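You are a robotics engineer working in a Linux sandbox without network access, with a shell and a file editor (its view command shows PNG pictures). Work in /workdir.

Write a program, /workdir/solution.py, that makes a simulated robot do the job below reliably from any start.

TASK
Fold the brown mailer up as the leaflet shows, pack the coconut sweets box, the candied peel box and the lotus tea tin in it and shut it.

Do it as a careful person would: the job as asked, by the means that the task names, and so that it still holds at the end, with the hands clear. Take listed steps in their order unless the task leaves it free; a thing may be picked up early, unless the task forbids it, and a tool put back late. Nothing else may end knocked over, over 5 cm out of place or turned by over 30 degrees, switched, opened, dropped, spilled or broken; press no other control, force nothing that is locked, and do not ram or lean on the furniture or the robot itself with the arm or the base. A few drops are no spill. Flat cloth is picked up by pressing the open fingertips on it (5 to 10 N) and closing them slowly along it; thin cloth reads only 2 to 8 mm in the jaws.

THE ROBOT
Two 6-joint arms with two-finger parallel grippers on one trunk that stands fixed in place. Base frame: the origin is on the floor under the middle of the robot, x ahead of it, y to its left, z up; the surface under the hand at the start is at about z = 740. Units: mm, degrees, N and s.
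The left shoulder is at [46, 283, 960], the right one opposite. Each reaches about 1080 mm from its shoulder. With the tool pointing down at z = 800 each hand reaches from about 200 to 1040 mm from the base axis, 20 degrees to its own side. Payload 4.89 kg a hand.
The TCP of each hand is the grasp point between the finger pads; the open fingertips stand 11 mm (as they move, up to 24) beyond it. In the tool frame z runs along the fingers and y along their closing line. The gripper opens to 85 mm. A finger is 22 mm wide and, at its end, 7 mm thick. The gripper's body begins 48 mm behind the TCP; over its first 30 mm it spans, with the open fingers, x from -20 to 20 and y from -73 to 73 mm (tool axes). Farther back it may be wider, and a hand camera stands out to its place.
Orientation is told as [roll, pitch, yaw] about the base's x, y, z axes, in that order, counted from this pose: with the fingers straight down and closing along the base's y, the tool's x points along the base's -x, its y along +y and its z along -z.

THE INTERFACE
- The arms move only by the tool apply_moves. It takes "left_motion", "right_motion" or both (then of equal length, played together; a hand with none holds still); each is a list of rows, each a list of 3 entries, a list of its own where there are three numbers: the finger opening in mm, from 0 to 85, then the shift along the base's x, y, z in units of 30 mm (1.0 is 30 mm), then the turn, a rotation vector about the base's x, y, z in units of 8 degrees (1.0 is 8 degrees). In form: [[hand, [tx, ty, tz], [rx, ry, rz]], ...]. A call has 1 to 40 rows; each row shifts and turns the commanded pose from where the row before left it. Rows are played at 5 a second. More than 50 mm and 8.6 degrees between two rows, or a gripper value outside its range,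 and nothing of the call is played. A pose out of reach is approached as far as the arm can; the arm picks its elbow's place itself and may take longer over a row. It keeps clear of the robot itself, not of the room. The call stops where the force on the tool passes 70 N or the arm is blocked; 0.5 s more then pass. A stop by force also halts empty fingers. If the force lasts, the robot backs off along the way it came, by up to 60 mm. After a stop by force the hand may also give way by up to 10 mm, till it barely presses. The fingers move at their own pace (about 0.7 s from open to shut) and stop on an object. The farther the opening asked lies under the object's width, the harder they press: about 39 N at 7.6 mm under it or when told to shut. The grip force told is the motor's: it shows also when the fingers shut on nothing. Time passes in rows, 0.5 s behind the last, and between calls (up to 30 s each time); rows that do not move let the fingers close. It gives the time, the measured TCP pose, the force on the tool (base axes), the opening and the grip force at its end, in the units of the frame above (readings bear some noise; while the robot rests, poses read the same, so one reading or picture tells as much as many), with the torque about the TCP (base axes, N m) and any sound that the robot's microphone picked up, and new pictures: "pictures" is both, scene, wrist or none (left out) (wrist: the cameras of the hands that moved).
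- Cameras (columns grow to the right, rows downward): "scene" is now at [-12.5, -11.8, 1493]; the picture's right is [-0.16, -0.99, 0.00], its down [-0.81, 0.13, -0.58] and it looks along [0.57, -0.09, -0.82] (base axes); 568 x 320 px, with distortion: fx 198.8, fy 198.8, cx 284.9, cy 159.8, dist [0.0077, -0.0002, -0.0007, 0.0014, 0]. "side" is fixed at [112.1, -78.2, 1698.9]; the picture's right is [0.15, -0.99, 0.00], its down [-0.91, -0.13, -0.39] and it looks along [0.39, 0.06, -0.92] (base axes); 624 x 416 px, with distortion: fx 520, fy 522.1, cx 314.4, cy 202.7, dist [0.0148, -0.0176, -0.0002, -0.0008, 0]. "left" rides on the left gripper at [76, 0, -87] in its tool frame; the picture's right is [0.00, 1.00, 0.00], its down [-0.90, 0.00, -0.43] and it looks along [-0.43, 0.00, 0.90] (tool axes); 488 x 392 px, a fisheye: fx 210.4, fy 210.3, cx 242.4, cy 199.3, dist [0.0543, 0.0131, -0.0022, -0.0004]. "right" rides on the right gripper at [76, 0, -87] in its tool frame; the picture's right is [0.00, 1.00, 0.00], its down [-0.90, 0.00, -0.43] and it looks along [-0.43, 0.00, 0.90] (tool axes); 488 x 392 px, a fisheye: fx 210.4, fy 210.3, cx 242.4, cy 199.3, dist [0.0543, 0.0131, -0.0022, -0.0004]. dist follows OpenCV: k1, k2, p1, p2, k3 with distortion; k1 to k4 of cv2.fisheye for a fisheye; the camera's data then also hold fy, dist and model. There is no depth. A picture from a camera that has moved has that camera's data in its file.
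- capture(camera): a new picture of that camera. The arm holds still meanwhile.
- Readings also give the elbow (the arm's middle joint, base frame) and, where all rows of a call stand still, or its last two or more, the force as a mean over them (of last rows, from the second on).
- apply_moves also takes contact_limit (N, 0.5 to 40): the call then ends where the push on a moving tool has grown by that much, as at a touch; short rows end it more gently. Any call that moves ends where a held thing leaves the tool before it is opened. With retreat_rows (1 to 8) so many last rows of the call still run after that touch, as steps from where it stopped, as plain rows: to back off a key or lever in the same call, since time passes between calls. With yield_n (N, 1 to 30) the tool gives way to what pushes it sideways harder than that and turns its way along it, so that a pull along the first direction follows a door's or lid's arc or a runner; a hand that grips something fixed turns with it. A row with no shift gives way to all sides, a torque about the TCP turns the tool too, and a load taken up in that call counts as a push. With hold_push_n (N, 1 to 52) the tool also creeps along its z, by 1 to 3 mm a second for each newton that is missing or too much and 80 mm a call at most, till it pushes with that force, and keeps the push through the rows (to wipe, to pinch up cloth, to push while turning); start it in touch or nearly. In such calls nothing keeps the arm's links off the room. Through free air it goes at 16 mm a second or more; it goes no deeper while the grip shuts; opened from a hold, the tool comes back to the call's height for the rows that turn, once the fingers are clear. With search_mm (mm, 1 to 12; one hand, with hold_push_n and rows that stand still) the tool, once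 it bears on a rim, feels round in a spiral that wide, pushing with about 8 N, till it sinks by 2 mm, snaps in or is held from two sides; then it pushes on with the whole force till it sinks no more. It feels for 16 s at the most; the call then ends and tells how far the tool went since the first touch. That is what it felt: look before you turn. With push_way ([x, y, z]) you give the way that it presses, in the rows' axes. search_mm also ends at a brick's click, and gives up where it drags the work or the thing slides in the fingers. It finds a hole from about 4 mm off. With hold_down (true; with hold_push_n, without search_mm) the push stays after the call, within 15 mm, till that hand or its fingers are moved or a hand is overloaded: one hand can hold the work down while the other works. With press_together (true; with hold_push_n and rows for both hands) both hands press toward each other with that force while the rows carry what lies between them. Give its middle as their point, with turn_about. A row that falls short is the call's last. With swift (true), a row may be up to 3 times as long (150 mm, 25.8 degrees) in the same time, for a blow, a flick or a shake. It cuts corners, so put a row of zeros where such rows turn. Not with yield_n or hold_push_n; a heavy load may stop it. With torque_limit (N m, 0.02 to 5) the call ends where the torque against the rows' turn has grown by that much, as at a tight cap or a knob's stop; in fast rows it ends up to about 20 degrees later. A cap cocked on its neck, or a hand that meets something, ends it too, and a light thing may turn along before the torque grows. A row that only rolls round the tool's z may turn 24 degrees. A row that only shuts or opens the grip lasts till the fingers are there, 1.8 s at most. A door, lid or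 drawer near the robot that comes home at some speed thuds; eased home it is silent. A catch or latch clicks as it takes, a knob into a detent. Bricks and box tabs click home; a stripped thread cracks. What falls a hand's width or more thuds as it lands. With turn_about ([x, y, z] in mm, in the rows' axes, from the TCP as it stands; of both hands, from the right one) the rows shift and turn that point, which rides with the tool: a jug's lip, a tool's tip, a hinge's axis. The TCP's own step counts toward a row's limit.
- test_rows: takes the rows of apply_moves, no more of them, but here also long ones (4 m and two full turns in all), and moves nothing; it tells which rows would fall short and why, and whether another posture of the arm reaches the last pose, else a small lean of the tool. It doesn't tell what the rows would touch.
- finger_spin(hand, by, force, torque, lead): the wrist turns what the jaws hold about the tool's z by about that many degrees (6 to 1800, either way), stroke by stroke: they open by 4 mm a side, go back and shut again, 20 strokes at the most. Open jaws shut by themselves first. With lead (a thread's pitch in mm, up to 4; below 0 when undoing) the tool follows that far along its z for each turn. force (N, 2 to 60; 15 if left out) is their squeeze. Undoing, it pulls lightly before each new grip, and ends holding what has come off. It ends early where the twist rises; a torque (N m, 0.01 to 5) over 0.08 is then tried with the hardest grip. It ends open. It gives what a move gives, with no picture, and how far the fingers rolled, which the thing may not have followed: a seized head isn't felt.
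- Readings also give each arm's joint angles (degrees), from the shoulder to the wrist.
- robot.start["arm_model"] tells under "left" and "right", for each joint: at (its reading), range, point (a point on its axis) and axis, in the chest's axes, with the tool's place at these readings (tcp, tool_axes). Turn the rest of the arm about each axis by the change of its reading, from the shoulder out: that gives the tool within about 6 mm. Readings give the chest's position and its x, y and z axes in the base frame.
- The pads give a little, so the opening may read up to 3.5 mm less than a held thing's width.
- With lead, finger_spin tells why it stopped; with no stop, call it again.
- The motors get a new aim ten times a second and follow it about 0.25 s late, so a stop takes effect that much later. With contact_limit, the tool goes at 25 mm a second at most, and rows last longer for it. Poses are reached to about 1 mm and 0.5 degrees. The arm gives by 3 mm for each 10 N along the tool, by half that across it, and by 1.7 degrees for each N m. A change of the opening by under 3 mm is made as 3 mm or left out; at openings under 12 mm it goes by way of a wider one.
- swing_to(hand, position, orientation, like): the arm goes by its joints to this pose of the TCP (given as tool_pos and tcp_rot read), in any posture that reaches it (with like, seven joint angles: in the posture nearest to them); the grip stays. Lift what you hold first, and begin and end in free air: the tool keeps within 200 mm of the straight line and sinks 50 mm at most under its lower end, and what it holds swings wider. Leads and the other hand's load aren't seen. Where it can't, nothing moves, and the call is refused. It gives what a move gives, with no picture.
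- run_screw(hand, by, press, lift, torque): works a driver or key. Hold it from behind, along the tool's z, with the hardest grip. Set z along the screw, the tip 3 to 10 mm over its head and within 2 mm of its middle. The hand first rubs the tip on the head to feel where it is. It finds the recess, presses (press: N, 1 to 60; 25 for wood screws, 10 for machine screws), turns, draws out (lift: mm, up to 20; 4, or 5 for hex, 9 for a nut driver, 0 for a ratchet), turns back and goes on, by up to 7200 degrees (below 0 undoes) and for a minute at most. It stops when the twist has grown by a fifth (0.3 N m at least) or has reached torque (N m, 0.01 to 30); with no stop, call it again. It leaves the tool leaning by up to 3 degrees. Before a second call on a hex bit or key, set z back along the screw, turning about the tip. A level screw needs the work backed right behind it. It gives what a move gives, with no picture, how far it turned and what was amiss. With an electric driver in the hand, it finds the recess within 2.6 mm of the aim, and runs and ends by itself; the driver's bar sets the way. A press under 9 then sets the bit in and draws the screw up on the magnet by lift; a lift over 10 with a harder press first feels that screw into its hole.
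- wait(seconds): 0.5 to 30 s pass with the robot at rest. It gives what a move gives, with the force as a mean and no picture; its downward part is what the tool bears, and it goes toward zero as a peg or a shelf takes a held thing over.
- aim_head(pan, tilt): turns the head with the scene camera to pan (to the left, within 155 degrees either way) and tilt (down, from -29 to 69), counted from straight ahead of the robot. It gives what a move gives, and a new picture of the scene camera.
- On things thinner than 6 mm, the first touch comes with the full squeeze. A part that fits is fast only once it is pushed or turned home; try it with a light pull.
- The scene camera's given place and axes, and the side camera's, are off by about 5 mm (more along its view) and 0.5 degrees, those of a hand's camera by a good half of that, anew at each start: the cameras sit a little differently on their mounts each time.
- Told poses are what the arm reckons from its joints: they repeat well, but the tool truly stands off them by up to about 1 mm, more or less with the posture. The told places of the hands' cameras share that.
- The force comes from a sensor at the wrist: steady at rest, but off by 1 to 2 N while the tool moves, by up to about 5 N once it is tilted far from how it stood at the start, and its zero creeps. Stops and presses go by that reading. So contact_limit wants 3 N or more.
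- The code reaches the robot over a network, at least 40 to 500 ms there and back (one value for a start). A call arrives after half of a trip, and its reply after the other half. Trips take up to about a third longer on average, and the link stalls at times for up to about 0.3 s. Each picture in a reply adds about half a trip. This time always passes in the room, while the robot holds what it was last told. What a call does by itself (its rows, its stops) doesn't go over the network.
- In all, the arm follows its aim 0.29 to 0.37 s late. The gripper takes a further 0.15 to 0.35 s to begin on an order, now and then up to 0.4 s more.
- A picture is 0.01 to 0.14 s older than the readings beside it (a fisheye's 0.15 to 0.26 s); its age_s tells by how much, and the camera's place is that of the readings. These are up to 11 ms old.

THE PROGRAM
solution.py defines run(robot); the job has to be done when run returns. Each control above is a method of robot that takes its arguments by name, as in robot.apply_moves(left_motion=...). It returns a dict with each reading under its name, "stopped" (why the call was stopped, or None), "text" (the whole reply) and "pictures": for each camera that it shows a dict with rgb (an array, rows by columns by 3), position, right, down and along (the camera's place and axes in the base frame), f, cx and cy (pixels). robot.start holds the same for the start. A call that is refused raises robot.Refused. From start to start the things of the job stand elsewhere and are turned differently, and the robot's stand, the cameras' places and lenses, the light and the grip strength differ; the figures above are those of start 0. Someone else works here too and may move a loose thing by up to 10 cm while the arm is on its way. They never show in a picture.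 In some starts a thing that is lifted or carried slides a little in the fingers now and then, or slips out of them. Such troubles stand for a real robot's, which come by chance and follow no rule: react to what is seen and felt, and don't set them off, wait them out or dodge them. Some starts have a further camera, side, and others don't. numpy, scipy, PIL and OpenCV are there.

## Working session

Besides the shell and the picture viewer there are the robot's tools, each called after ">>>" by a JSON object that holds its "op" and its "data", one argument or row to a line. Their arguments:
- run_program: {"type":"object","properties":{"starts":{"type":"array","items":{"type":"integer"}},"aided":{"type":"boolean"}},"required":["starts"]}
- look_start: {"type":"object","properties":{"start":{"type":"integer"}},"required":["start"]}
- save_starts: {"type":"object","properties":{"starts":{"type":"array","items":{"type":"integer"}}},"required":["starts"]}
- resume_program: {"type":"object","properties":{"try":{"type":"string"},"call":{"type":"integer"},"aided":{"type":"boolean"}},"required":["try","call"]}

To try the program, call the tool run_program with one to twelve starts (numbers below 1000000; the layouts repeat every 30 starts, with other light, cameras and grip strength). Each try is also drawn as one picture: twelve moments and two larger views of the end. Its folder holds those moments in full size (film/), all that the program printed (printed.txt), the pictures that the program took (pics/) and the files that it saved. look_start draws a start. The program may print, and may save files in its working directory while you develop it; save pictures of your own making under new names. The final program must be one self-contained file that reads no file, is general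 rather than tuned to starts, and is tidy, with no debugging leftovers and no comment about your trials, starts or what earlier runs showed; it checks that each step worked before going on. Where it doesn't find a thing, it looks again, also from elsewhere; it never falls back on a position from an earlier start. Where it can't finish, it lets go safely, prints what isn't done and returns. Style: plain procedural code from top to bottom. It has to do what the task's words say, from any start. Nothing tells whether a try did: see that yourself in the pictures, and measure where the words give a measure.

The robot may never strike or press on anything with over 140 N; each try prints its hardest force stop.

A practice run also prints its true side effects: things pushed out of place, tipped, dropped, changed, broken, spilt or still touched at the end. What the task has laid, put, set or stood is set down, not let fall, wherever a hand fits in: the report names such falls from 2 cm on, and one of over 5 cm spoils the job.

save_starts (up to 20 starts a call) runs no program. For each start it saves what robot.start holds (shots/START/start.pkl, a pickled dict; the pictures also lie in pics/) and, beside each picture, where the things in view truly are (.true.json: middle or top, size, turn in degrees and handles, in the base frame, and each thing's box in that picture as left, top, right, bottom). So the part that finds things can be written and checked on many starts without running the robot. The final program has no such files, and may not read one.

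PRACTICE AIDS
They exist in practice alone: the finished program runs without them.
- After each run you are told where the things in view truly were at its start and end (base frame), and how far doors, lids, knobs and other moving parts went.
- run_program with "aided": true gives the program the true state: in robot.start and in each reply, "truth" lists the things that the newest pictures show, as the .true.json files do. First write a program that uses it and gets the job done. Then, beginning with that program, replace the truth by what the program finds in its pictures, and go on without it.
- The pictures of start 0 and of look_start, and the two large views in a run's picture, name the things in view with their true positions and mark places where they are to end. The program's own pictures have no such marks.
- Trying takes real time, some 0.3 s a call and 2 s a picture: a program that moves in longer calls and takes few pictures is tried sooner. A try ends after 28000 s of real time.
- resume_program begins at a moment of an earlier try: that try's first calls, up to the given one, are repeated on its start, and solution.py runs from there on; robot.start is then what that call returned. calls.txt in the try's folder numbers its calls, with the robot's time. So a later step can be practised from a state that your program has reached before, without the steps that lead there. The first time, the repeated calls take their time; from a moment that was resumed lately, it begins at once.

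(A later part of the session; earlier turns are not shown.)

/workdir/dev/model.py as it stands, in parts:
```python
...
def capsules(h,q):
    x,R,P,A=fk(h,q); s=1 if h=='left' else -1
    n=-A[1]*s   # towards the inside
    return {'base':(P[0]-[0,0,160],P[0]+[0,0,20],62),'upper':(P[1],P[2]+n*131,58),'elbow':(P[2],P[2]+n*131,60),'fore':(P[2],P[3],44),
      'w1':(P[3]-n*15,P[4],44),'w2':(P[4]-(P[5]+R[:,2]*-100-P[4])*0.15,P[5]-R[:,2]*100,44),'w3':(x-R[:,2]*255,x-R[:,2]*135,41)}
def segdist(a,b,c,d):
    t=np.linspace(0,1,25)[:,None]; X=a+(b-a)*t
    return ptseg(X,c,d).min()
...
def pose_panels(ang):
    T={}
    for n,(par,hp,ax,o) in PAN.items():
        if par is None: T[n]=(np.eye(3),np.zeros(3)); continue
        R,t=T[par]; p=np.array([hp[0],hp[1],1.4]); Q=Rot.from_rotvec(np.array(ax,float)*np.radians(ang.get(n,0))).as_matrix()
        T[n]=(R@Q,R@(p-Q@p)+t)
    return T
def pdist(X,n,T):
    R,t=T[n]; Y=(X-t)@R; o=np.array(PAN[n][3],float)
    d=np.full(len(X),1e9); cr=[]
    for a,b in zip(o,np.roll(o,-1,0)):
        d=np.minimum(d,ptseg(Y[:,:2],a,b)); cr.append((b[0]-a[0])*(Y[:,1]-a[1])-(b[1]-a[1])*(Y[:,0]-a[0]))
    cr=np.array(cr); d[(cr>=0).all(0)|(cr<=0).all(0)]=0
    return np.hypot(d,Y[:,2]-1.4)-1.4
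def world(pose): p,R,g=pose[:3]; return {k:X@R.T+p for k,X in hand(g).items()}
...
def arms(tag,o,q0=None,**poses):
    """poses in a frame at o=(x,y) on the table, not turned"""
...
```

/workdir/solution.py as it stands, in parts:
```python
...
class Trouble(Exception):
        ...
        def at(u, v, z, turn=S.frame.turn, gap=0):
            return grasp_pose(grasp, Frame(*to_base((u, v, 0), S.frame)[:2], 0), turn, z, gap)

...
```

```bash
cd /workdir && awk '$1>=145 && $1<=250' runs/049_start1/full.txt | grep -v "inspect\|find_mailer" | sed 's/<[a-z_]*:[0-9]*//; s/{l: //; s/r: //; s/}//' | cut -c1-170
```

```text
145 t240 hold_front_wall:533 [1,0,0],[0,0,0] g34.4,59.9 BW=83 FW=81 LBE=-6 LLW=-12 box[0,0],-0 
146 t241 hold_front_wall:534 [1,0,0],[-1,0,0] g2.8,59.9 BW=82 FW=90 LBE=-6 LLW=-12 box[0,0],-0 
147 t243 carry_mailer:548 [1,-1,0],[-1,0,0] g2.8,59.9 BW=82 FW=89 LBE=-6 LLW=-12 box[0,1],0 
148 t244 carry_mailer:549 [1,0,0],[-1,0,0] g2.8,59.9 BW=82 FW=89 LBE=-6 LLW=-12 box[0,1],0 
152 t251 fold_ears:633 [1,0,0],[-1,-2,0] g2.8,0.0 BW=81 FW=89 LBE=-6 RBE=-6 box[0,0],0 
153 t257 fold_ears:634 [-5,15,0],[5,-16,1] g5.9,0.0 BW=93 FW=94 LBE=-6 RBE=96 RLW=32 box[3,19],8 
154 t260 fold_ears:635 [1,4,-1],[-1,-4,1] g3.6,0.0 BW=78 FW=90 RBE=120 RLW=62 box[2,11],2 
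155 t264 fold_ears:636 [1,0,0],[0,-1,-1] g2.8,0.0 BW=79 FW=90 RBE=64 RLW=30 box[0,8],0 
156 t268 fold_ears:639 [1,-1,0],[0,-1,0] g2.8,0.0 BW=79 FW=90 LBE=-6 RBE=64 box[0,8],0 
157 t273 fold_ears:640 [0,1,0],[0,-2,-1] g2.8,0.0 BW=79 FW=90 RBE=64 RFE=135 RLW=30 box[0,8],0 
158 t276 fold_ears:641 [0,1,0],[0,-2,-1] g2.8,0.0 BW=79 FW=90 RBE=64 RFE=135 RLW=30 box[0,8],0 
159 t280 fold_ears:642 [1,0,0],[0,-1,-1] g2.8,0.0 BW=79 FW=90 RBE=64 RFE=77 RLW=30 box[0,8],0 
163 t286 release_front_wall:540 [1,0,-1],[0,0,0] g33.9,59.9 BW=79 FW=81 LBE=-6 LLW=-12 RLW=30 box[-1,1],-0 
164 t289 fold_all_ears:1054 [0,0,-1],[-1,0,0] g59.9,59.9 LBE=-6 LLW=-12 RBE=64 RFE=77 RLW=30 box[-1,1],-0 
165 t292 hold_front_wall:533 [0,0,-1],[0,-1,-1] g59.9,33.9 BW=79 FW=81 LLW=-12 RBE=64 RFE=77 RLW=30 box[-1,1],-0 
166 t294 hold_front_wall:534 [0,0,-1],[0,0,0] g59.9,2.8 BW=79 FW=90 LLW=-12 RBE=64 RFE=77 RLW=30 box[1,1],-0 
167 t296 carry_mailer:548 [0,0,-1],[0,0,1] g59.9,2.8 BW=79 FW=89 RBE=64 RFE=77 RLW=30 box[1,1],0 
168 t297 carry_mailer:549 [0,0,-1],[0,0,0] g59.9,2.8 BW=79 FW=90 RBE=64 RFE=77 RLW=30 box[1,1],0 
172 t304 fold_ears:633 [2,0,0],[0,0,0] g0.0,2.8 BW=78 FW=90 LBE=-6 LLW=-12 RBE=64 RFE=77 box[0,0],0 
173 t310 fold_ears:634 [0,1,0],[0,-2,0] g0.0,3.1 BW=83 FW=90 LBE=140 LLW=-12 RBE=64 RFE=77 box[0,-1],0 
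174 t313 fold_ears:635 [0,1,0],[0,-1,0] g0.0,3.1 BW=82 FW=89 LBE=139 LLW=-12 RBE=64 RFE=77 box[0,-1],0 
175 t317 fold_ears:636 [2,-1,0],[0,-1,0] g0.0,2.8 FW=90 LBE=79 LLW=-12 RBE=64 RFE=77 box[0,0],0 
176 t320 fold_ears:639 [1,0,0],[0,0,0] g0.0,2.8 BW=80 FW=90 LBE=79 RBE=64 RFE=77 box[0,0],0 
177 t326 fold_ears:640 [2,1,-1],[-1,-2,0] g0.0,2.8 BW=79 FW=90 LBE=79 LFE=144 LLW=-12 RBE=64 RFE=77 box[0,0],0 
178 t329 fold_ears:641 [1,1,-1],[-1,-1,0] g0.0,2.8 BW=79 FW=90 LBE=79 LFE=144 LLW=-12 RBE=64 RFE=77 box[0,0],0 
179 t333 fold_ears:642 [1,0,0],[-1,-1,0] g0.0,2.8 FW=90 LBE=79 LFE=82 LLW=-12 RBE=64 RFE=77 box[0,0],0 
183 t338 raise_side_wall:691 [1,0,0],[-1,-1,0] g30.0,2.8 BW=79 FW=90 RBE=63 RFE=77 RLW=30 ROW=9 box[0,-1],-0 
184 t339 raise_side_wall:692 [2,-1,0],[-1,-1,0] g30.0,2.8 BW=79 FW=90 LBE=79 LFE=82 RBE=63 RFE=77 ROW=9 box[0,-1],-0 
185 t341 raise_side_wall:693 [2,1,-1],[-1,-2,0] g30.0,2.8 FW=90 LBE=79 LFE=82 LIW=9 LLW=-12 LOW=20 LWT=10 RBE=63 RFE=77 box[0,1],-0 
186 t344 raise_side_wall:695 [1,1,-1],[0,-2,0] g30.0,2.8 FW=90 LBE=88 LFE=89 LIW=7 LLW=-12 LOW=85 LWT=8 RBE=63 RFE=77 box[0,0],-0 
187 t348 raise_side_wall:696 [0,2,3],[0,-2,-1] g30.5,2.8 BW=79 FW=90 LBE=90 LFE=90 LIW=38 LOW=90 LWT=63 RBE=63 RFE=77 box[0,1],-0 
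188 t351 raise_side_wall:697 [0,1,2],[0,-2,-1] g30.0,2.8 BW=80 FW=90 LBE=90 LFE=90 LIW=38 LOW=90 LWT=63 RBE=63 RFE=77 box[0,1],-0 
189 t354 raise_side_wall:698 [2,0,-1],[0,-1,0] g30.0,2.8 BW=79 FW=90 LIW=19 LLW=-12 LOW=50 LWT=34 RBE=63 RFE=77 RLW=30 box[0,1],-0 
190 t359 square_back_wall:654 [2,0,-1],[0,-1,0] g0.0,2.8 BW=79 FW=90 LLW=-12 RBE=63 RFE=77 RLW=30 box[0,1],-0 
191 t360 square_back_wall:655 [2,1,-1],[-1,-1,-1] g0.0,2.8 BW=91 FW=90 LLW=-12 RBE=63 RFE=77 RLW=30 box[0,1],-0 
192 t366 square_back_wall:656 [2,1,-1],[-1,-1,0] g0.0,2.8 BW=91 FW=90 LLW=-12 RBE=63 RFE=77 RLW=30 box[0,1],-0 
193 t368 square_back_wall:657 [2,0,-1],[0,-1,0] g0.0,2.8 BW=84 FW=90 LLW=-12 RBE=63 RFE=77 RLW=30 box[0,1],-0 
194 t371 square_back_wall:658 [1,0,0],[0,0,0] g0.0,2.8 BW=83 FW=90 LFE=85 LLW=-12 RBE=63 RFE=77 RLW=30 box[0,1],-0 
195 t373 lock_side_wall:704 [3,-1,0],[-1,-1,0] g58.0,2.8 FW=90 LBE=79 LFE=85 LIW=19 LLW=-12 LOW=48 LWT=34 RBE=63 RFE=77 box[0,1],-0 
196 t376 lock_side_wall:705 [2,0,0],[-1,-1,0] g58.0,2.8 FW=90 LBE=87 LFE=89 LIW=21 LLW=-12 LOW=82 LWT=42 RBE=63 RFE=77 box[0,1],-0 
197 t378 lock_side_wall:710 [2,0,0],[-1,-1,0] g58.5,2.8 BW=80 FW=90 LBE=88 LFE=89 LIW=26 LLW=-12 LOW=83 LWT=50 RBE=63 RFE=77 box[0,1],-0 
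198 t379 lock_side_wall:710 [2,0,1],[0,-1,-1] g58.5,2.8 BW=80 FW=90 LBE=88 LFE=89 LIW=32 LLW=-12 LOW=83 LWT=61 RBE=63 RFE=77 box[0,1],-0 
199 t381 lock_side_wall:710 [1,0,1],[-1,-1,-1] g53.5,2.8 BW=80 FW=90 LBE=89 LFE=89 LIW=33 LLW=-12 LOW=87 LWT=69 RBE=63 RFE=77 box[0,1],-0 
200 t383 lock_side_wall:710 [1,1,2],[-1,-1,-1] g44.5,2.8 BW=80 FW=90 LBE=89 LFE=89 LIW=36 LLW=-12 LOW=88 LWT=80 RBE=63 RFE=77 box[0,1],-0 
201 t384 lock_side_wall:710 [0,1,3],[-1,-2,-1] g40.0,2.8 BW=81 FW=90 LBE=90 LFE=89 LIW=48 LLW=-12 LOW=89 LWT=83 RBE=63 RFE=77 box[0,0],-0 
202 t385 lock_side_wall:710 [0,1,2],[0,-2,-1] g33.6,2.8 BW=81 FW=90 LBE=92 LFE=89 LIW=62 LLW=-12 LOW=89 LWT=84 RBE=63 RFE=77 box[0,0],-0 STOP stopped in row 3 (left hand)
203 t386 lock_side_wall:710 [1,1,2],[-1,-1,-1] g33.6,2.8 BW=82 FW=90 LBE=92 LFE=89 LIW=63 LLW=-12 LOW=89 LWT=84 RBE=63 RFE=77 box[0,0],-0 
204 t388 lock_side_wall:712 [0,1,2],[-1,-2,0] g24.4,2.8 BW=82 FW=90 LBE=91 LFE=89 LIW=75 LLW=-12 LOW=89 LWT=85 RBE=63 RFE=77 box[0,0],-0 
205 t390 lock_side_wall:712 [0,1,-1],[0,-2,0] g16.8,2.8 BW=82 FW=90 LBE=89 LFE=89 LIW=105 LLW=-12 LOW=90 LWT=74 RBE=63 RFE=77 box[0,0],-0 STOP stopped in row 4 (left hand
206 t391 lock_side_wall:712 [0,0,-1],[0,-1,0] g16.8,2.8 BW=82 FW=90 LBE=89 LFE=89 LIW=105 LLW=-12 LOW=90 LWT=74 RBE=63 RFE=77 box[0,0],-0 
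207 t393 lock_side_wall:712 [0,1,0],[-1,-2,-1] g10.9,3.1 BW=82 FW=90 LBE=89 LFE=89 LIW=105 LLW=-12 LOW=90 LWT=74 RBE=63 RFE=77 box[0,0],-0 
208 t395 lock_side_wall:712 [0,2,0],[-1,-3,0] g9.2,3.1 BW=82 FW=90 LBE=90 LFE=90 LIW=106 LLW=-12 LOW=90 LWT=75 RBE=63 RFE=77 box[0,0],-0 
209 t398 lock_side_wall:713 [0,0,-1],[-1,-1,0] g30.5,2.8 FW=90 LBE=89 LFE=89 LIW=104 LLW=-12 LOW=90 LWT=75 RBE=63 RFE=77 box[0,1],-0 
213 t403 carry_mailer:548 [0,0,0],[-1,-1,-1] g60.5,2.8 BW=82 FW=90 LLW=-12 RBE=63 RFE=77 RLW=30 box[-1,0],0 
214 t404 carry_mailer:549 [0,0,0],[-1,-1,-1] g60.5,2.8 BW=82 FW=90 LLW=-12 RBE=63 RFE=77 RLW=30 box[-1,0],0 
215 t406 release_front_wall:540 [0,0,0],[0,-1,-1] g60.5,33.9 BW=82 FW=90 LLW=-12 RBE=63 RFE=77 RLW=30 box[-1,0],0 
220 t415 hold_front_wall:533 [1,0,-1],[0,0,0] g34.4,59.9 BW=82 FW=90 LBE=89 LFE=89 LIW=104 LLW=-12 LOW=90 LWT=75 RFE=77 RLW=30 box[-1,0],-0 
221 t416 hold_front_wall:534 [1,0,0],[-1,0,0] g2.8,59.9 BW=82 FW=90 LBE=89 LFE=89 LIW=104 LLW=-12 LOW=90 LWT=75 RFE=77 RLW=30 box[0,0],-0 
225 t421 raise_side_wall:691 [2,0,0],[-1,-1,-1] g2.8,30.0 BW=82 FW=90 LBE=89 LFE=89 LIW=104 LLW=-12 LOW=90 LWT=75 box[-1,1],-0 
226 t422 raise_side_wall:692 [2,-1,-1],[-1,-1,-1] g2.8,30.0 BW=82 FW=90 LBE=89 LFE=89 LIW=104 LOW=90 LWT=75 RBE=63 box[-1,1],-0 
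227 t424 raise_side_wall:693 [0,2,1],[0,-3,-1] g3.1,30.5 FW=90 LBE=89 LFE=89 LIW=104 LOW=90 LWT=75 RBE=63 RIW=10 RLW=30 ROW=18 RWT=12 box[-1,0],-0 
228 t427 raise_side_wall:695 [2,0,3],[-1,0,-1] g2.8,30.0 BW=81 FW=90 LBE=90 LFE=89 LIW=104 LOW=90 LWT=75 RBE=64 RFE=77 RLW=30 box[0,-1],-0 
229 t431 raise_side_wall:696 [1,0,3],[0,0,0] g2.8,30.0 BW=81 FW=90 LBE=90 LFE=89 LIW=104 LOW=90 LWT=75 RBE=64 RFE=77 RLW=30 box[0,-1],-0 
230 t434 raise_side_wall:697 [1,0,3],[0,0,0] g2.8,30.0 BW=81 FW=90 LBE=90 LFE=89 LIW=104 LOW=90 LWT=75 RBE=64 RFE=77 RLW=30 box[0,-1],-0 
231 t437 raise_side_wall:698 [2,0,3],[-1,0,-1] g2.8,30.0 BW=81 FW=90 LBE=90 LFE=89 LIW=104 LOW=90 LWT=75 RBE=64 RLW=30 RWT=30 box[0,-1],-0 
232 t439 lock_side_wall:704 [2,0,2],[0,-2,0] g2.8,58.0 FW=90 LBE=90 LFE=89 LIW=104 LOW=90 LWT=75 RBE=64 RFE=77 RWT=22 box[0,-1],-0 
233 t442 lock_side_wall:705 [2,0,-2],[-1,-2,1] g3.1,58.8 FW=90 LBE=90 LFE=89 LIW=104 LOW=90 LWT=75 RBE=64 RFE=77 RIW=11 RLW=30 box[-1,0],1 
234 t443 lock_side_wall:710 [2,0,-2],[-2,-2,2] g3.1,59.9 FW=90 LFE=89 LIW=104 LOW=90 LWT=75 RBE=75 RFE=77 RIW=11 RLW=30 RWT=126 box[0,0],1 
235 t445 lock_side_wall:710 [2,0,-2],[0,-2,2] g3.1,61.6 FW=90 LFE=89 LIW=104 LOW=90 LWT=75 RBE=78 RFE=77 RIW=10 RLW=30 RWT=128 box[0,0],1 
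236 t447 lock_side_wall:710 [2,0,-2],[-1,-1,3] g3.1,56.0 FW=90 LFE=89 LIW=104 LOW=90 LWT=75 RBE=81 RFE=80 RIW=9 RLW=30 ROW=8 RWT=129 box[0,1],1 
237 t449 lock_side_wall:710 [2,1,-2],[-2,-1,3] g3.1,50.7 FW=90 LFE=89 LIW=104 LOW=90 LWT=75 RBE=87 RFE=86 RIW=9 RLW=30 ROW=13 RWT=129 box[0,1],1 
238 t450 lock_side_wall:710 [2,2,-3],[-1,-5,8] g3.1,46.8 FW=90 LFE=89 LIW=104 LOW=90 LWT=75 RBE=91 RFE=92 RIW=9 RLW=30 ROW=17 RWT=130 box[0,1],1 
239 t452 lock_side_wall:710 [2,0,-1],[-1,1,2] g3.1,39.5 FW=90 LFE=89 LIW=104 LOW=90 LWT=75 RBE=89 RFE=92 RIW=7 RLW=30 ROW=10 RWT=137 box[0,1],1 
240 t453 lock_side_wall:712 [1,-1,-1],[0,0,0] g2.8,24.1 FW=90 LFE=89 LIW=104 LOW=90 LWT=75 RBE=64 RFE=72 RIW=4 RLW=28 RWT=119 box[-1,0],-0 
241 t455 lock_side_wall:712 [1,-1,-1],[-1,0,1] g2.8,16.8 FW=90 LFE=89 LIW=104 LOW=90 LWT=75 RBE=64 RFE=72 RLW=25 RWT=113 box[-1,0],-0 
242 t457 lock_side_wall:712 [2,-1,0],[-1,1,1] g2.8,10.9 FW=90 LFE=89 LIW=104 LOW=90 LWT=75 RBE=64 RFE=72 RLW=24 RWT=106 box[-1,0],-0 
243 t459 lock_side_wall:712 [1,-1,0],[-1,0,0] g2.8,3.9 FW=90 LFE=89 LIW=104 LOW=90 LWT=75 RBE=64 RFE=72 RLW=24 ROW=5 RWT=78 box[-1,0],-0 
244 t462 lock_side_wall:713 [1,-1,0],[0,1,-1] g2.8,30.0 FW=90 LBE=90 LFE=89 LIW=104 LOW=90 LWT=75 RBE=58 RFE=66 RLW=23 ROW=6 box[-1,0],-0 
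248 t467 carry_mailer:548 [2,0,-1],[-1,0,0] g2.8,59.9 BW=81 FW=90 LBE=90 LFE=89 LIW=104 LLW=-12 LOW=90 LWT=75 RLW=23 box[-3,-4],2 
249 t468 carry_mailer:549 [1,0,-1],[-1,0,0] g2.8,59.9 BW=81 FW=90 LBE=90 LFE=89 LIW=104 LLW=-12 LOW=90 LWT=75 RLW=23 box[-3,-4],2 
250 t470 release_front_wall:540 [1,0,-1],[0,0,0] g33.9,59.9 BW=81 FW=90 LBE=90 LFE=89 LIW=104 LLW=-12 LOW=90 LWT=75 RLW=23 box[-3,-4],2 
```

```bash
cd /workdir && cut -c1-170 runs/026_start0/log.txt; cut -c1-170 runs/028_start0/log.txt | tail -22
```

```text
[at] t=172 lF[0,-1,1] rF[-2,0,4] LOW=0 LWT=-0 LIW=1 BW=80 LBE=80 LFE=83 M[0,-1,17] a0 tilt10
[l30] t=174 lF[0,1,0] rF[-1,0,7] LOW=19 LWT=10 LIW=8 LBE=80 LFE=83 M[0,0,2] a0 tilt0
[l90] t=177 lF[0,1,0] rF[0,-1,6] LOW=84 LWT=8 LIW=7 LBE=88 LFE=89 M[0,-1,2] a0 tilt0
[over] t=181 lF[0,0,3] rF[-2,-2,6] LOW=90 LWT=70 LIW=32 BW=80 LBE=90 LFE=90 M[-1,-1,2] a0 tilt0
[rest] t=188 lF[0,-1,0] rF[-3,0,12] LOW=50 LWT=39 LIW=14 BW=80 LBE=80 M[-1,-1,2] a0 tilt0
[held 5] t=199 lF[-1,-1,1] rF[-1,0,5] BW=91 L=2 M[-1,-1,2] a0 tilt0
[rel] t=201 lF[-2,-1,2] rF[0,1,4] BW=85 L=1 M[-1,-1,2] a0 tilt0
[again] t=206 lF[0,0,2] rF[-1,1,1] LOW=48 LWT=39 LIW=14 LBE=80 LFE=86 M[-1,-1,2] a0 tilt0
[t50] t=209 lF[-1,0,2] rF[-1,-1,4] LOW=81 LWT=47 LIW=16 LBE=87 LFE=89 M[-1,-1,2] a0 tilt0
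[t70 58.0 0.6] t=211 lF[1,0,2] rF[-5,-4,12] LOW=81 LWT=59 LIW=20 LBE=87 LFE=89 M[-1,-1,1] a0 tilt0
[t90 58.0 0.5] t=212 lF[0,0,2] rF[-1,-1,4] LOW=82 LWT=71 LIW=25 BW=81 LBE=87 LFE=89 M[-1,-1,2] a0 tilt0
[t105 50.0 0.5] t=213 lF[0,0,1] rF[-2,-2,6] LOW=84 LWT=79 LIW=26 BW=81 LBE=88 LFE=89 M[-1,-1,2] a0 tilt0
[t120 43.3 0.0] t=215 lF[0,0,3] rF[-2,-1,6] LOW=89 LWT=83 LIW=35 BW=81 LBE=94 LFE=89 M[-1,-1,1] a0 tilt0
[t135 36.4 0.6] t=216 lF[0,-1,3] rF[-1,1,4] LOW=88 LWT=87 LIW=45 BW=82 LBE=89 LFE=89 M[-1,-1,1] a0 tilt0
[t150 28.0 1.3] t=218 lF[0,-1,3] rF[0,1,0] LOW=88 LWT=88 LIW=60 BW=82 LBE=89 LFE=89 M[-1,-1,2] a0 tilt0
[t165 18.8 2.9] t=219 lF[0,-2,6] rF[-2,-2,4] LOW=89 LWT=88 LIW=75 BW=82 LBE=90 LFE=89 M[-1,-1,1] a0 tilt0
[t180 16.4 18.9] t=220 lF[0,-8,7] rF[-1,2,4] LOW=89 LWT=80 LIW=87 BW=82 LBE=89 LFE=89 M[-1,0,1] a0 tilt0
[t180 9.7 6.4] t=223 lF[-2,0,10] rF[-1,2,4] LOW=90 LWT=80 LIW=100 BW=83 LBE=89 LFE=89 M[-1,0,2] a0 tilt0 | heard: click
[free] t=226 lF[0,0,-1] rF[0,1,2] LOW=90 LWT=80 LIW=99 LBE=89 LFE=89 M[-1,-1,2] a0 tilt0
[at] t=245 lF[0,-1,0] rF[-1,0,0] ROW=-1 RWT=0 RIW=-0 BW=88 RBE=77 M[1,2,18] a0 tilt10
[l30] t=247 lF[1,2,2] rF[-2,-2,0] ROW=18 RWT=10 RIW=9 RBE=77 RFE=83 M[1,1,2] a0 tilt0
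[l90] t=250 lF[0,0,2] rF[-1,-1,0] ROW=85 RWT=8 RIW=7 RFE=89 M[1,1,2] a0 tilt0
[over] t=253 lF[0,-1,0] rF[0,-1,2] ROW=90 RWT=92 RIW=10 BW=88 RFE=90 M[1,1,2] a0 tilt0
[rest] t=260 lF[0,-1,0] rF[-1,0,0] ROW=50 RWT=51 RIW=1 BW=88 M[1,0,2] a0 tilt0
[again] t=261 lF[0,0,2] rF[-2,-1,0] ROW=50 RWT=51 RIW=1 RBE=84 RFE=86 M[1,0,2] a0 tilt0
[t50] t=264 lF[0,0,2] rF[-2,0,0] ROW=79 RWT=63 RIW=2 RBE=88 RFE=88 M[1,1,2] a0 tilt0
[t70 58.0 0.3] t=266 lF[0,-1,2] rF[-2,-1,1] ROW=80 RWT=76 RIW=4 RBE=88 RFE=89 M[1,1,1] a0 tilt0
[t90 58.0 0.7] t=267 lF[0,-2,3] rF[-1,-1,1] ROW=80 RWT=89 RIW=6 RBE=88 RFE=89 M[1,1,2] a0 tilt0
[t105 52.4 0.7] t=268 lF[-1,0,2] rF[-1,-1,2] ROW=83 RWT=94 RIW=13 RBE=89 RFE=89 M[1,1,1] a0 tilt0
[t120 46.3 0.5] t=270 lF[-1,5,4] rF[-1,-3,6] ROW=84 RWT=86 RIW=34 RBE=89 RFE=89 M[1,2,1] a1 tilt0
[t135 41.2 0.5] t=272 lF[0,-1,3] rF[-1,0,1] ROW=88 RWT=98 RIW=35 RBE=89 RFE=89 M[1,1,2] a0 tilt0
[t150 34.4 0.3] t=274 lF[1,-2,0] rF[-1,1,3] ROW=89 RWT=98 RIW=50 RBE=89 RFE=89 M[1,1,2] a0 tilt0
STOP stopped in row 4 (right hand): the held thing left the tool;
[g24 24.8 1.1] t=277 lF[0,-2,3] rF[-1,1,0] ROW=89 RWT=91 RIW=69 RBE=89 RFE=89 M[1,0,2] a0 tilt0
STOP stopped in row 4 (right hand): the held thing left the tool;
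[g17 16.8 0.1] t=280 lF[1,-1,1] rF[-1,0,0] ROW=90 RWT=80 RIW=99 RBE=89 RFE=89 M[2,0,2] a0 tilt0 | heard: click
[g11 10.8 0.8] t=282 lF[0,0,1] rF[-1,1,0] ROW=90 RWT=81 RIW=98 RBE=89 RFE=89 M[2,0,2] a0 tilt0
[g4 9.2 27.4] t=284 lF[0,1,1] rF[0,0,0] ROW=90 RWT=81 RIW=99 RBE=89 RFE=89 M[2,1,2] a0 tilt0
[free] t=287 lF[0,0,0] rF[0,0,0] ROW=90 RWT=81 RIW=98 RBE=89 RFE=89 M[1,0,2] a0 tilt0
[letgo] t=291 lF[0,-1,0] rF[0,0,0] BW=89 FW=90 L=-1 LFE=89 LIW=99 LLW=-8 LOW=90 LWT=80 RLW=8 RWT=81 TF=1 M[1,0,1] a0 tilt0
[end] t=293 lF[0,0,0] rF[0,0,0] LFE=89 LIW=99 LLW=-8 LOW=90 LWT=80 RFE=89 RIW=98 RLW=8 ROW=90 RWT=81 M[1,0,1] a0 tilt0
```

```bash
cd /workdir && cat > dev/t9.py <<'E'
import sys,numpy as np,io,contextlib
sys.path.insert(0,'/workdir/dev'); import model as M
side=-1
def pts(pose): return np.vstack([X for k,X in M.world(pose).items() if k!='wrist'])[::2]
def evalp(pose,a,arm=True):
    X=pts(pose); out={}
    for bw,w in ((78,5),(88,5),(88,-5)):
        T=M.pose_panels({'FW':90,'BW':bw,'RBE':a,'RLW':w})
        for n in('RLW','L','BW','RFE','FW'): out[n]=min(out.get(n,99),M.pdist(X,n,T).min())
    out['z']=X[:,2].min()-2.8
    if arm:
        d=[]
        for e,yc in ((300,100),(400,100)):
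            with contextlib.redirect_stdout(io.StringIO()): q=M.arms('',(e+125,yc+70),right=pose)['right']
            C=M.capsules('right',q); d.append(min(M.segdist(*C[m][:2],np.array([e+x,yc-378,740.]),np.array([e+x,yc-378,850.]))-30-C[m][2] for m in('fore','w1','w2') for x in(91,196,301)))
        out['H']=min(d)
    return out
def place(a,r,back,left,yaw,z=16):
    R=M.ori(back,left*side,yaw); T=M.pose_panels({'FW':90,'BW':82,'RBE':a})
    c,s=np.cos(np.radians(a)),np.sin(np.radians(a)); n=np.array([c,s*side,0]); p0=np.array([51-r*s,(89.5+r*c)*side,z])
    for off in np.arange(40,0,-1.):
        pose=M.at(p0+n*off,R,0)
        if M.pdist(pts(pose),'RBE',T).min()<0.3: break
    return pose,p0+n*off
def show(label,rows):
    print(label); prev=None
    for a,r,back,left,yaw in rows:
        pose,p=place(a,r,back,left,yaw); o=evalp(pose,a)
        print('  ',(a,int(round(p[0])),int(round(-p[1])),back,left,yaw),' '.join(f'{k}={v:.0f}' for k,v in o.items() if v<25))
if __name__=='__main__':
    show('A',[(0,32,0,36,90),(25,34,0,36,90),(50,36,-4,35,90),(70,38,-12,32,90),(90,38,-20,29,90),(110,37,-22,27,90),(130,35,-20,25,90),(142,35,-20,24,90)])
    show('B',[(0,32,0,36,60),(25,34,0,36,60),(50,36,-4,35,60),(70,38,-12,32,50),(90,38,-20,29,45),(110,37,-20,27,35),(130,35,-15,25,25),(142,35,-15,24,20)])
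    show('C',[(0,32,0,36,120),(25,34,0,36,120),(50,36,-4,35,120),(70,38,-12,32,120),(90,38,-20,29,120),(110,37,-20,27,120),(130,35,-15,25,120),(142,35,-15,24,120)])
E
python3 dev/t9.py
```

```text
A
   (0, 76, 122, 0, 36, 90) RLW=16 z=7
   (25, 52, 127, 0, 36, 90) RLW=21 z=7
   (50, 32, 123, -4, 35, 90) RLW=16 z=7 H=19
   (70, 19, 114, -12, 32, 90) RLW=11 z=7 H=13
   (90, 13, 100, -20, 29, 90) RLW=5 RFE=9 FW=24 z=7 H=18
   (110, 12, 87, -22, 27, 90) RLW=6 RFE=1 FW=9 z=7
   (130, 17, 75, -20, 25, 90) RLW=-1 L=14 BW=19 RFE=3 FW=6 z=8
   (142, 22, 68, -20, 24, 90) RLW=-1 L=5 BW=13 RFE=3 FW=6 z=8
B
   (0, 78, 122, 0, 36, 60) RLW=7 z=6
   (25, 52, 127, 0, 36, 60) RLW=20 z=6
   (50, 32, 123, -4, 35, 60) RLW=18 z=7 H=19
   (70, 19, 114, -12, 32, 50) RLW=18 z=7 H=13
   (90, 13, 102, -20, 29, 45) RLW=22 RFE=9 FW=23 z=7 H=18
   (110, 12, 87, -20, 27, 35) RLW=17 BW=24 RFE=10 FW=10 z=7
   (130, 17, 75, -15, 25, 25) RLW=-0 L=22 BW=19 FW=24 z=8
   (142, 21, 69, -15, 24, 20) RLW=-1 L=14 BW=15 z=8
C
   (0, 76, 122, 0, 36, 120) RLW=16 z=6
   (25, 49, 126, 0, 36, 120) RLW=16 z=6
   (50, 31, 122, -4, 35, 120) RLW=4 z=7 H=19
   (70, 19, 114, -12, 32, 120) RLW=-0 z=8 H=13
   (90, 13, 102, -20, 29, 120) RLW=6 RFE=9 z=8 H=18
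   (110, 12, 87, -20, 27, 120) RLW=7 BW=24 RFE=4 FW=24 z=9
   (130, 18, 74, -15, 25, 120) RLW=-1 L=4 BW=12 RFE=8 FW=19 z=9
   (142, 22, 67, -15, 24, 120) RLW=-1 L=-1 BW=8 RFE=10 FW=16 z=9
```

```bash
cd /workdir && cat src/p1_motion.py && cat src/p5_run.py
```

```text
"""Fold the brown mailer, pack the three goods in it and shut it.

Most poses are given in the mailer's frame: the origin lies on the table under the middle
of its base, u points to the lid, v to the left and z up. A side is +1 (left) or -1 (right).
"""
from collections import namedtuple
from types import SimpleNamespace

import cv2
import numpy as np
from scipy.spatial.transform import Rotation

LEFT, RIGHT = 1, -1
HAND = {LEFT: 'left', RIGHT: 'right'}
DOWN = np.diag([-1.0, 1.0, -1.0])       # tool axes with the fingers straight down
TABLE_Z = 740.0

Pose = namedtuple('Pose', 'p R gap rows', defaults=(1,))     # TCP, tool axes, opening, least rows
Frame = namedtuple('Frame', 'x y turn')                      # a place on the table, base frame
S = SimpleNamespace()                                        # what is known of robot and scene


class Trouble(Exception):
    """A step did not work out."""


# ---------------------------------------------------------------- frames and poses

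def rot(axis, degrees):
    return Rotation.from_euler(axis, degrees, degrees=True).as_matrix()


def cos_sin(degrees):
    return np.cos(np.radians(degrees)), np.sin(np.radians(degrees))


def wrap(degrees, period=360):
    return (degrees + period / 2) % period - period / 2


def to_base(points, frame):
    return np.asarray(points, float) @ rot('z', frame.turn).T + [frame.x, frame.y, TABLE_Z]


def to_frame(points, frame):
    return (np.asarray(points, float) - [frame.x, frame.y, TABLE_Z]) @ rot('z', frame.turn)


def on_table(depth, left):
    """The frame that far behind the table's front edge and left of the work place's middle."""
    return Frame(*to_base((depth, left, 0), S.table)[:2], S.table.turn)


def axes(back=0, left=0, yaw=0):
    """Tool axes for a hand that is turned by yaw and leans back (+u) and to the left (+v)."""
    return rot('y', back) @ rot('x', -left) @ rot('z', yaw) @ DOWN


def finger_reach(gap):
    """How far the fingertips stand beyond the TCP at this opening."""
    return np.sqrt(57.5 ** 2 - (gap / 2 - 5.7) ** 2) - 33


def tip(point, R, gap=0, edge=(0, 0), rows=1):
    """The pose that puts a point of the fingertips' plane (tool x, y) at the given point."""
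    return Pose(np.asarray(point, float) - R @ [*edge, finger_reach(gap)], R, gap, rows)


def shifted(pose, du=0, dv=0, dz=0, gap=None, rows=1):
    return Pose(pose.p + [du, dv, dz], pose.R, pose.gap if gap is None else gap, rows)


def here(side):
    """The pose that this hand was last sent to."""
    aim = S.aim[side]
    return Pose(to_frame(aim.p, S.frame), rot('z', -S.frame.turn) @ aim.R, aim.gap)


# ---------------------------------------------------------------- moving

def reading(side, name):
    return np.array(S.reply[f'{HAND[side]}_{name}'], float)


def measured_pose(side, gap):
    return Pose(reading(side, 'tool_pos'), rot('xyz', reading(side, 'tcp_rot')) @ DOWN, gap)


def turn_between(a, b):
    return Rotation.from_matrix(b.R @ a.R.T).as_rotvec(degrees=True)


def subdivide(start, goal, step, turn):
    """Even rows from one set of poses to the next, for all moving hands together."""
    count = max(max(goal[s].rows, np.linalg.norm(goal[s].p - start[s].p) / step,
                    np.linalg.norm(turn_between(start[s], goal[s])) / turn) for s in goal)
    count = int(np.ceil(count - 1e-6))
    return [{s: Pose(start[s].p + (goal[s].p - start[s].p) * k / count,
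                     Rotation.from_rotvec(turn_between(start[s], goal[s]) * k / count,
                                          degrees=True).as_matrix() @ start[s].R, goal[s].gap)
             for s in goal} for k in range(1, count + 1)]


def move(ways, step=45, turn=8.4, carrying=False, **options):
    """Send the hands through their poses ({side: pose or poses}), step mm a row at most.

    Returns False where a touch (with contact_limit) or the loss of a carried thing ended it.
    """
    ways = {s: [way] if isinstance(way, Pose) else way for s, way in ways.items()}
    path, last = [], dict(S.aim)
    for i in range(max(map(len, ways.values()))):
        goal = {s: way[i] if i < len(way) else way[-1]._replace(rows=1) for s, way in ways.items()}
        goal = {s: w._replace(p=to_base(w.p, S.frame), R=rot('z', S.frame.turn) @ w.R)
                for s, w in goal.items()}
        path += subdivide(last, goal, step, turn)
        last = goal
    while path:
        path[:1] = subdivide(S.aim, path[0], 49, 8.5)
        rows = {f'{HAND[s]}_motion': [] for s in ways}
        for poses in path[:40]:
            for s, pose in poses.items():
                rows[f'{HAND[s]}_motion'].append([float(pose.gap), ((pose.p - S.aim[s].p) / 30).tolist(),
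                                                  (turn_between(S.aim[s], pose) / 8).tolist()])
                S.aim[s] = pose
        S.reply = S.robot.apply_moves(**rows, **options)
        S.clicked |= 'click' in S.reply['text']
        why = S.reply['stopped']
        for s in ways:
            if why or f'{HAND[s]} hand out of reach' in S.reply['text']:
                S.aim[s] = measured_pose(s, S.aim[s].gap)
        if not why:
            path = path[40:]
        elif 'left the tool' in why and not carrying:      # two fingertips lifted off the card
            path = path[min(int(why.split('row ')[1].split()[0]), len(path)) - 1:]
        elif 'left the tool' in why or 'contact_limit' in options:
            return False
        else:
            raise Trouble(f'a move was stopped ({why})')
    return True


def wait(seconds):
    S.reply = S.robot.wait(seconds=seconds)


def set_gap(side, gap):
    """Open or shut the fingers on the spot; returns the opening that they reach."""
    move({side: shifted(here(side), gap=gap, rows=2)})
    return float(reading(side, 'finger_gap'))


def press(touching, force):
    """Lower the hands from just above these touching poses till each presses with that force."""
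    move({s: shifted(pose, dz=8) for s, pose in touching.items()}, step=25)
    unloaded = {s: reading(s, 'contact_force')[2] for s in touching}
    move({s: shifted(pose, dz=-force / 2.3) for s, pose in touching.items()}, step=6)
    for _ in range(4):
        missing = {s: force + unloaded[s] - reading(s, 'contact_force')[2] for s in touching}
        if max(map(abs, missing.values())) < 1.5:
            return
        move({s: shifted(here(s), dz=np.clip(-missing[s] / 2.6, -2, 3)) for s in touching})
    if max(missing.values()) > force / 2:
        raise Trouble('the fingers found nothing to press on')


# ---------------------------------------------------------------- the job

def clear_work_place():
    for name in GOODS:
        if room_from_folding(name, S.goods[name]) < 8:
            move_aside(name)
    slide_blank(on_table(*AT_EDGE))


def fold_long_walls():
    fold_back_wall()
    inspect(LEFT, RIGHT)
    fold_front_wall()
    inspect(LEFT, RIGHT)


def fold_all_ears():
    hold_front_wall(LEFT)
    carry_mailer(LEFT, on_table(125, 70))
    inspect(RIGHT)
    fold_ears(RIGHT)
    inspect(RIGHT)
    release_front_wall(LEFT)
    move({LEFT: outlook(LEFT)})
    hold_front_wall(RIGHT)
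    carry_mailer(RIGHT, on_table(125, -20))
    inspect(LEFT)
    fold_ears(LEFT)
    inspect(LEFT)


def fold_left_wall():
    raise_side_wall(LEFT)
    square_back_wall(LEFT)
    lock_side_wall(LEFT)
    inspect(LEFT)


def fold_right_wall():
    carry_mailer(RIGHT, on_table(125, 70))
    release_front_wall(RIGHT)
    inspect(LEFT, RIGHT)
    hold_front_wall(LEFT)
    inspect(RIGHT)
    raise_side_wall(RIGHT)
    lock_side_wall(RIGHT)
    inspect(RIGHT)
    carry_mailer(LEFT, on_table(max(125, 510 - S.table.x), 5))
    release_front_wall(LEFT)
    inspect(LEFT, RIGHT)


def pack_goods():
    for name in GOODS:
        pack(name)
        inspect(LEFT, RIGHT)


def fold_wings():
    for side in HAND:
        fold_wing(side)
        inspect(LEFT, RIGHT)


def fold_tuck():
    hold_side_wall()
    crease_tuck_flap()
    release_side_wall()
    inspect(LEFT, RIGHT)


def shut():
    shut_lid()
    inspect(LEFT, RIGHT)


STAGES = [survey, clear_work_place, fold_long_walls, fold_all_ears, fold_left_wall, fold_right_wall, pack_goods,
          fold_wings, fold_tuck, shut]


def begin(robot):
    S.robot, S.reply = robot, robot.start
    S.aim = {s: measured_pose(s, min(85.0, float(reading(s, 'finger_gap')))) for s in HAND}
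    S.mount = {s: np.zeros(6) for s in HAND}
    S.table, S.frame = Frame(370, 0, 0), Frame(0, 0, 0)
    S.folds, S.goods, S.packed, S.housings, S.clicked = {}, {}, {}, [], False


def run(robot):
    begin(robot)
    for stage in STAGES:
        stage()
```

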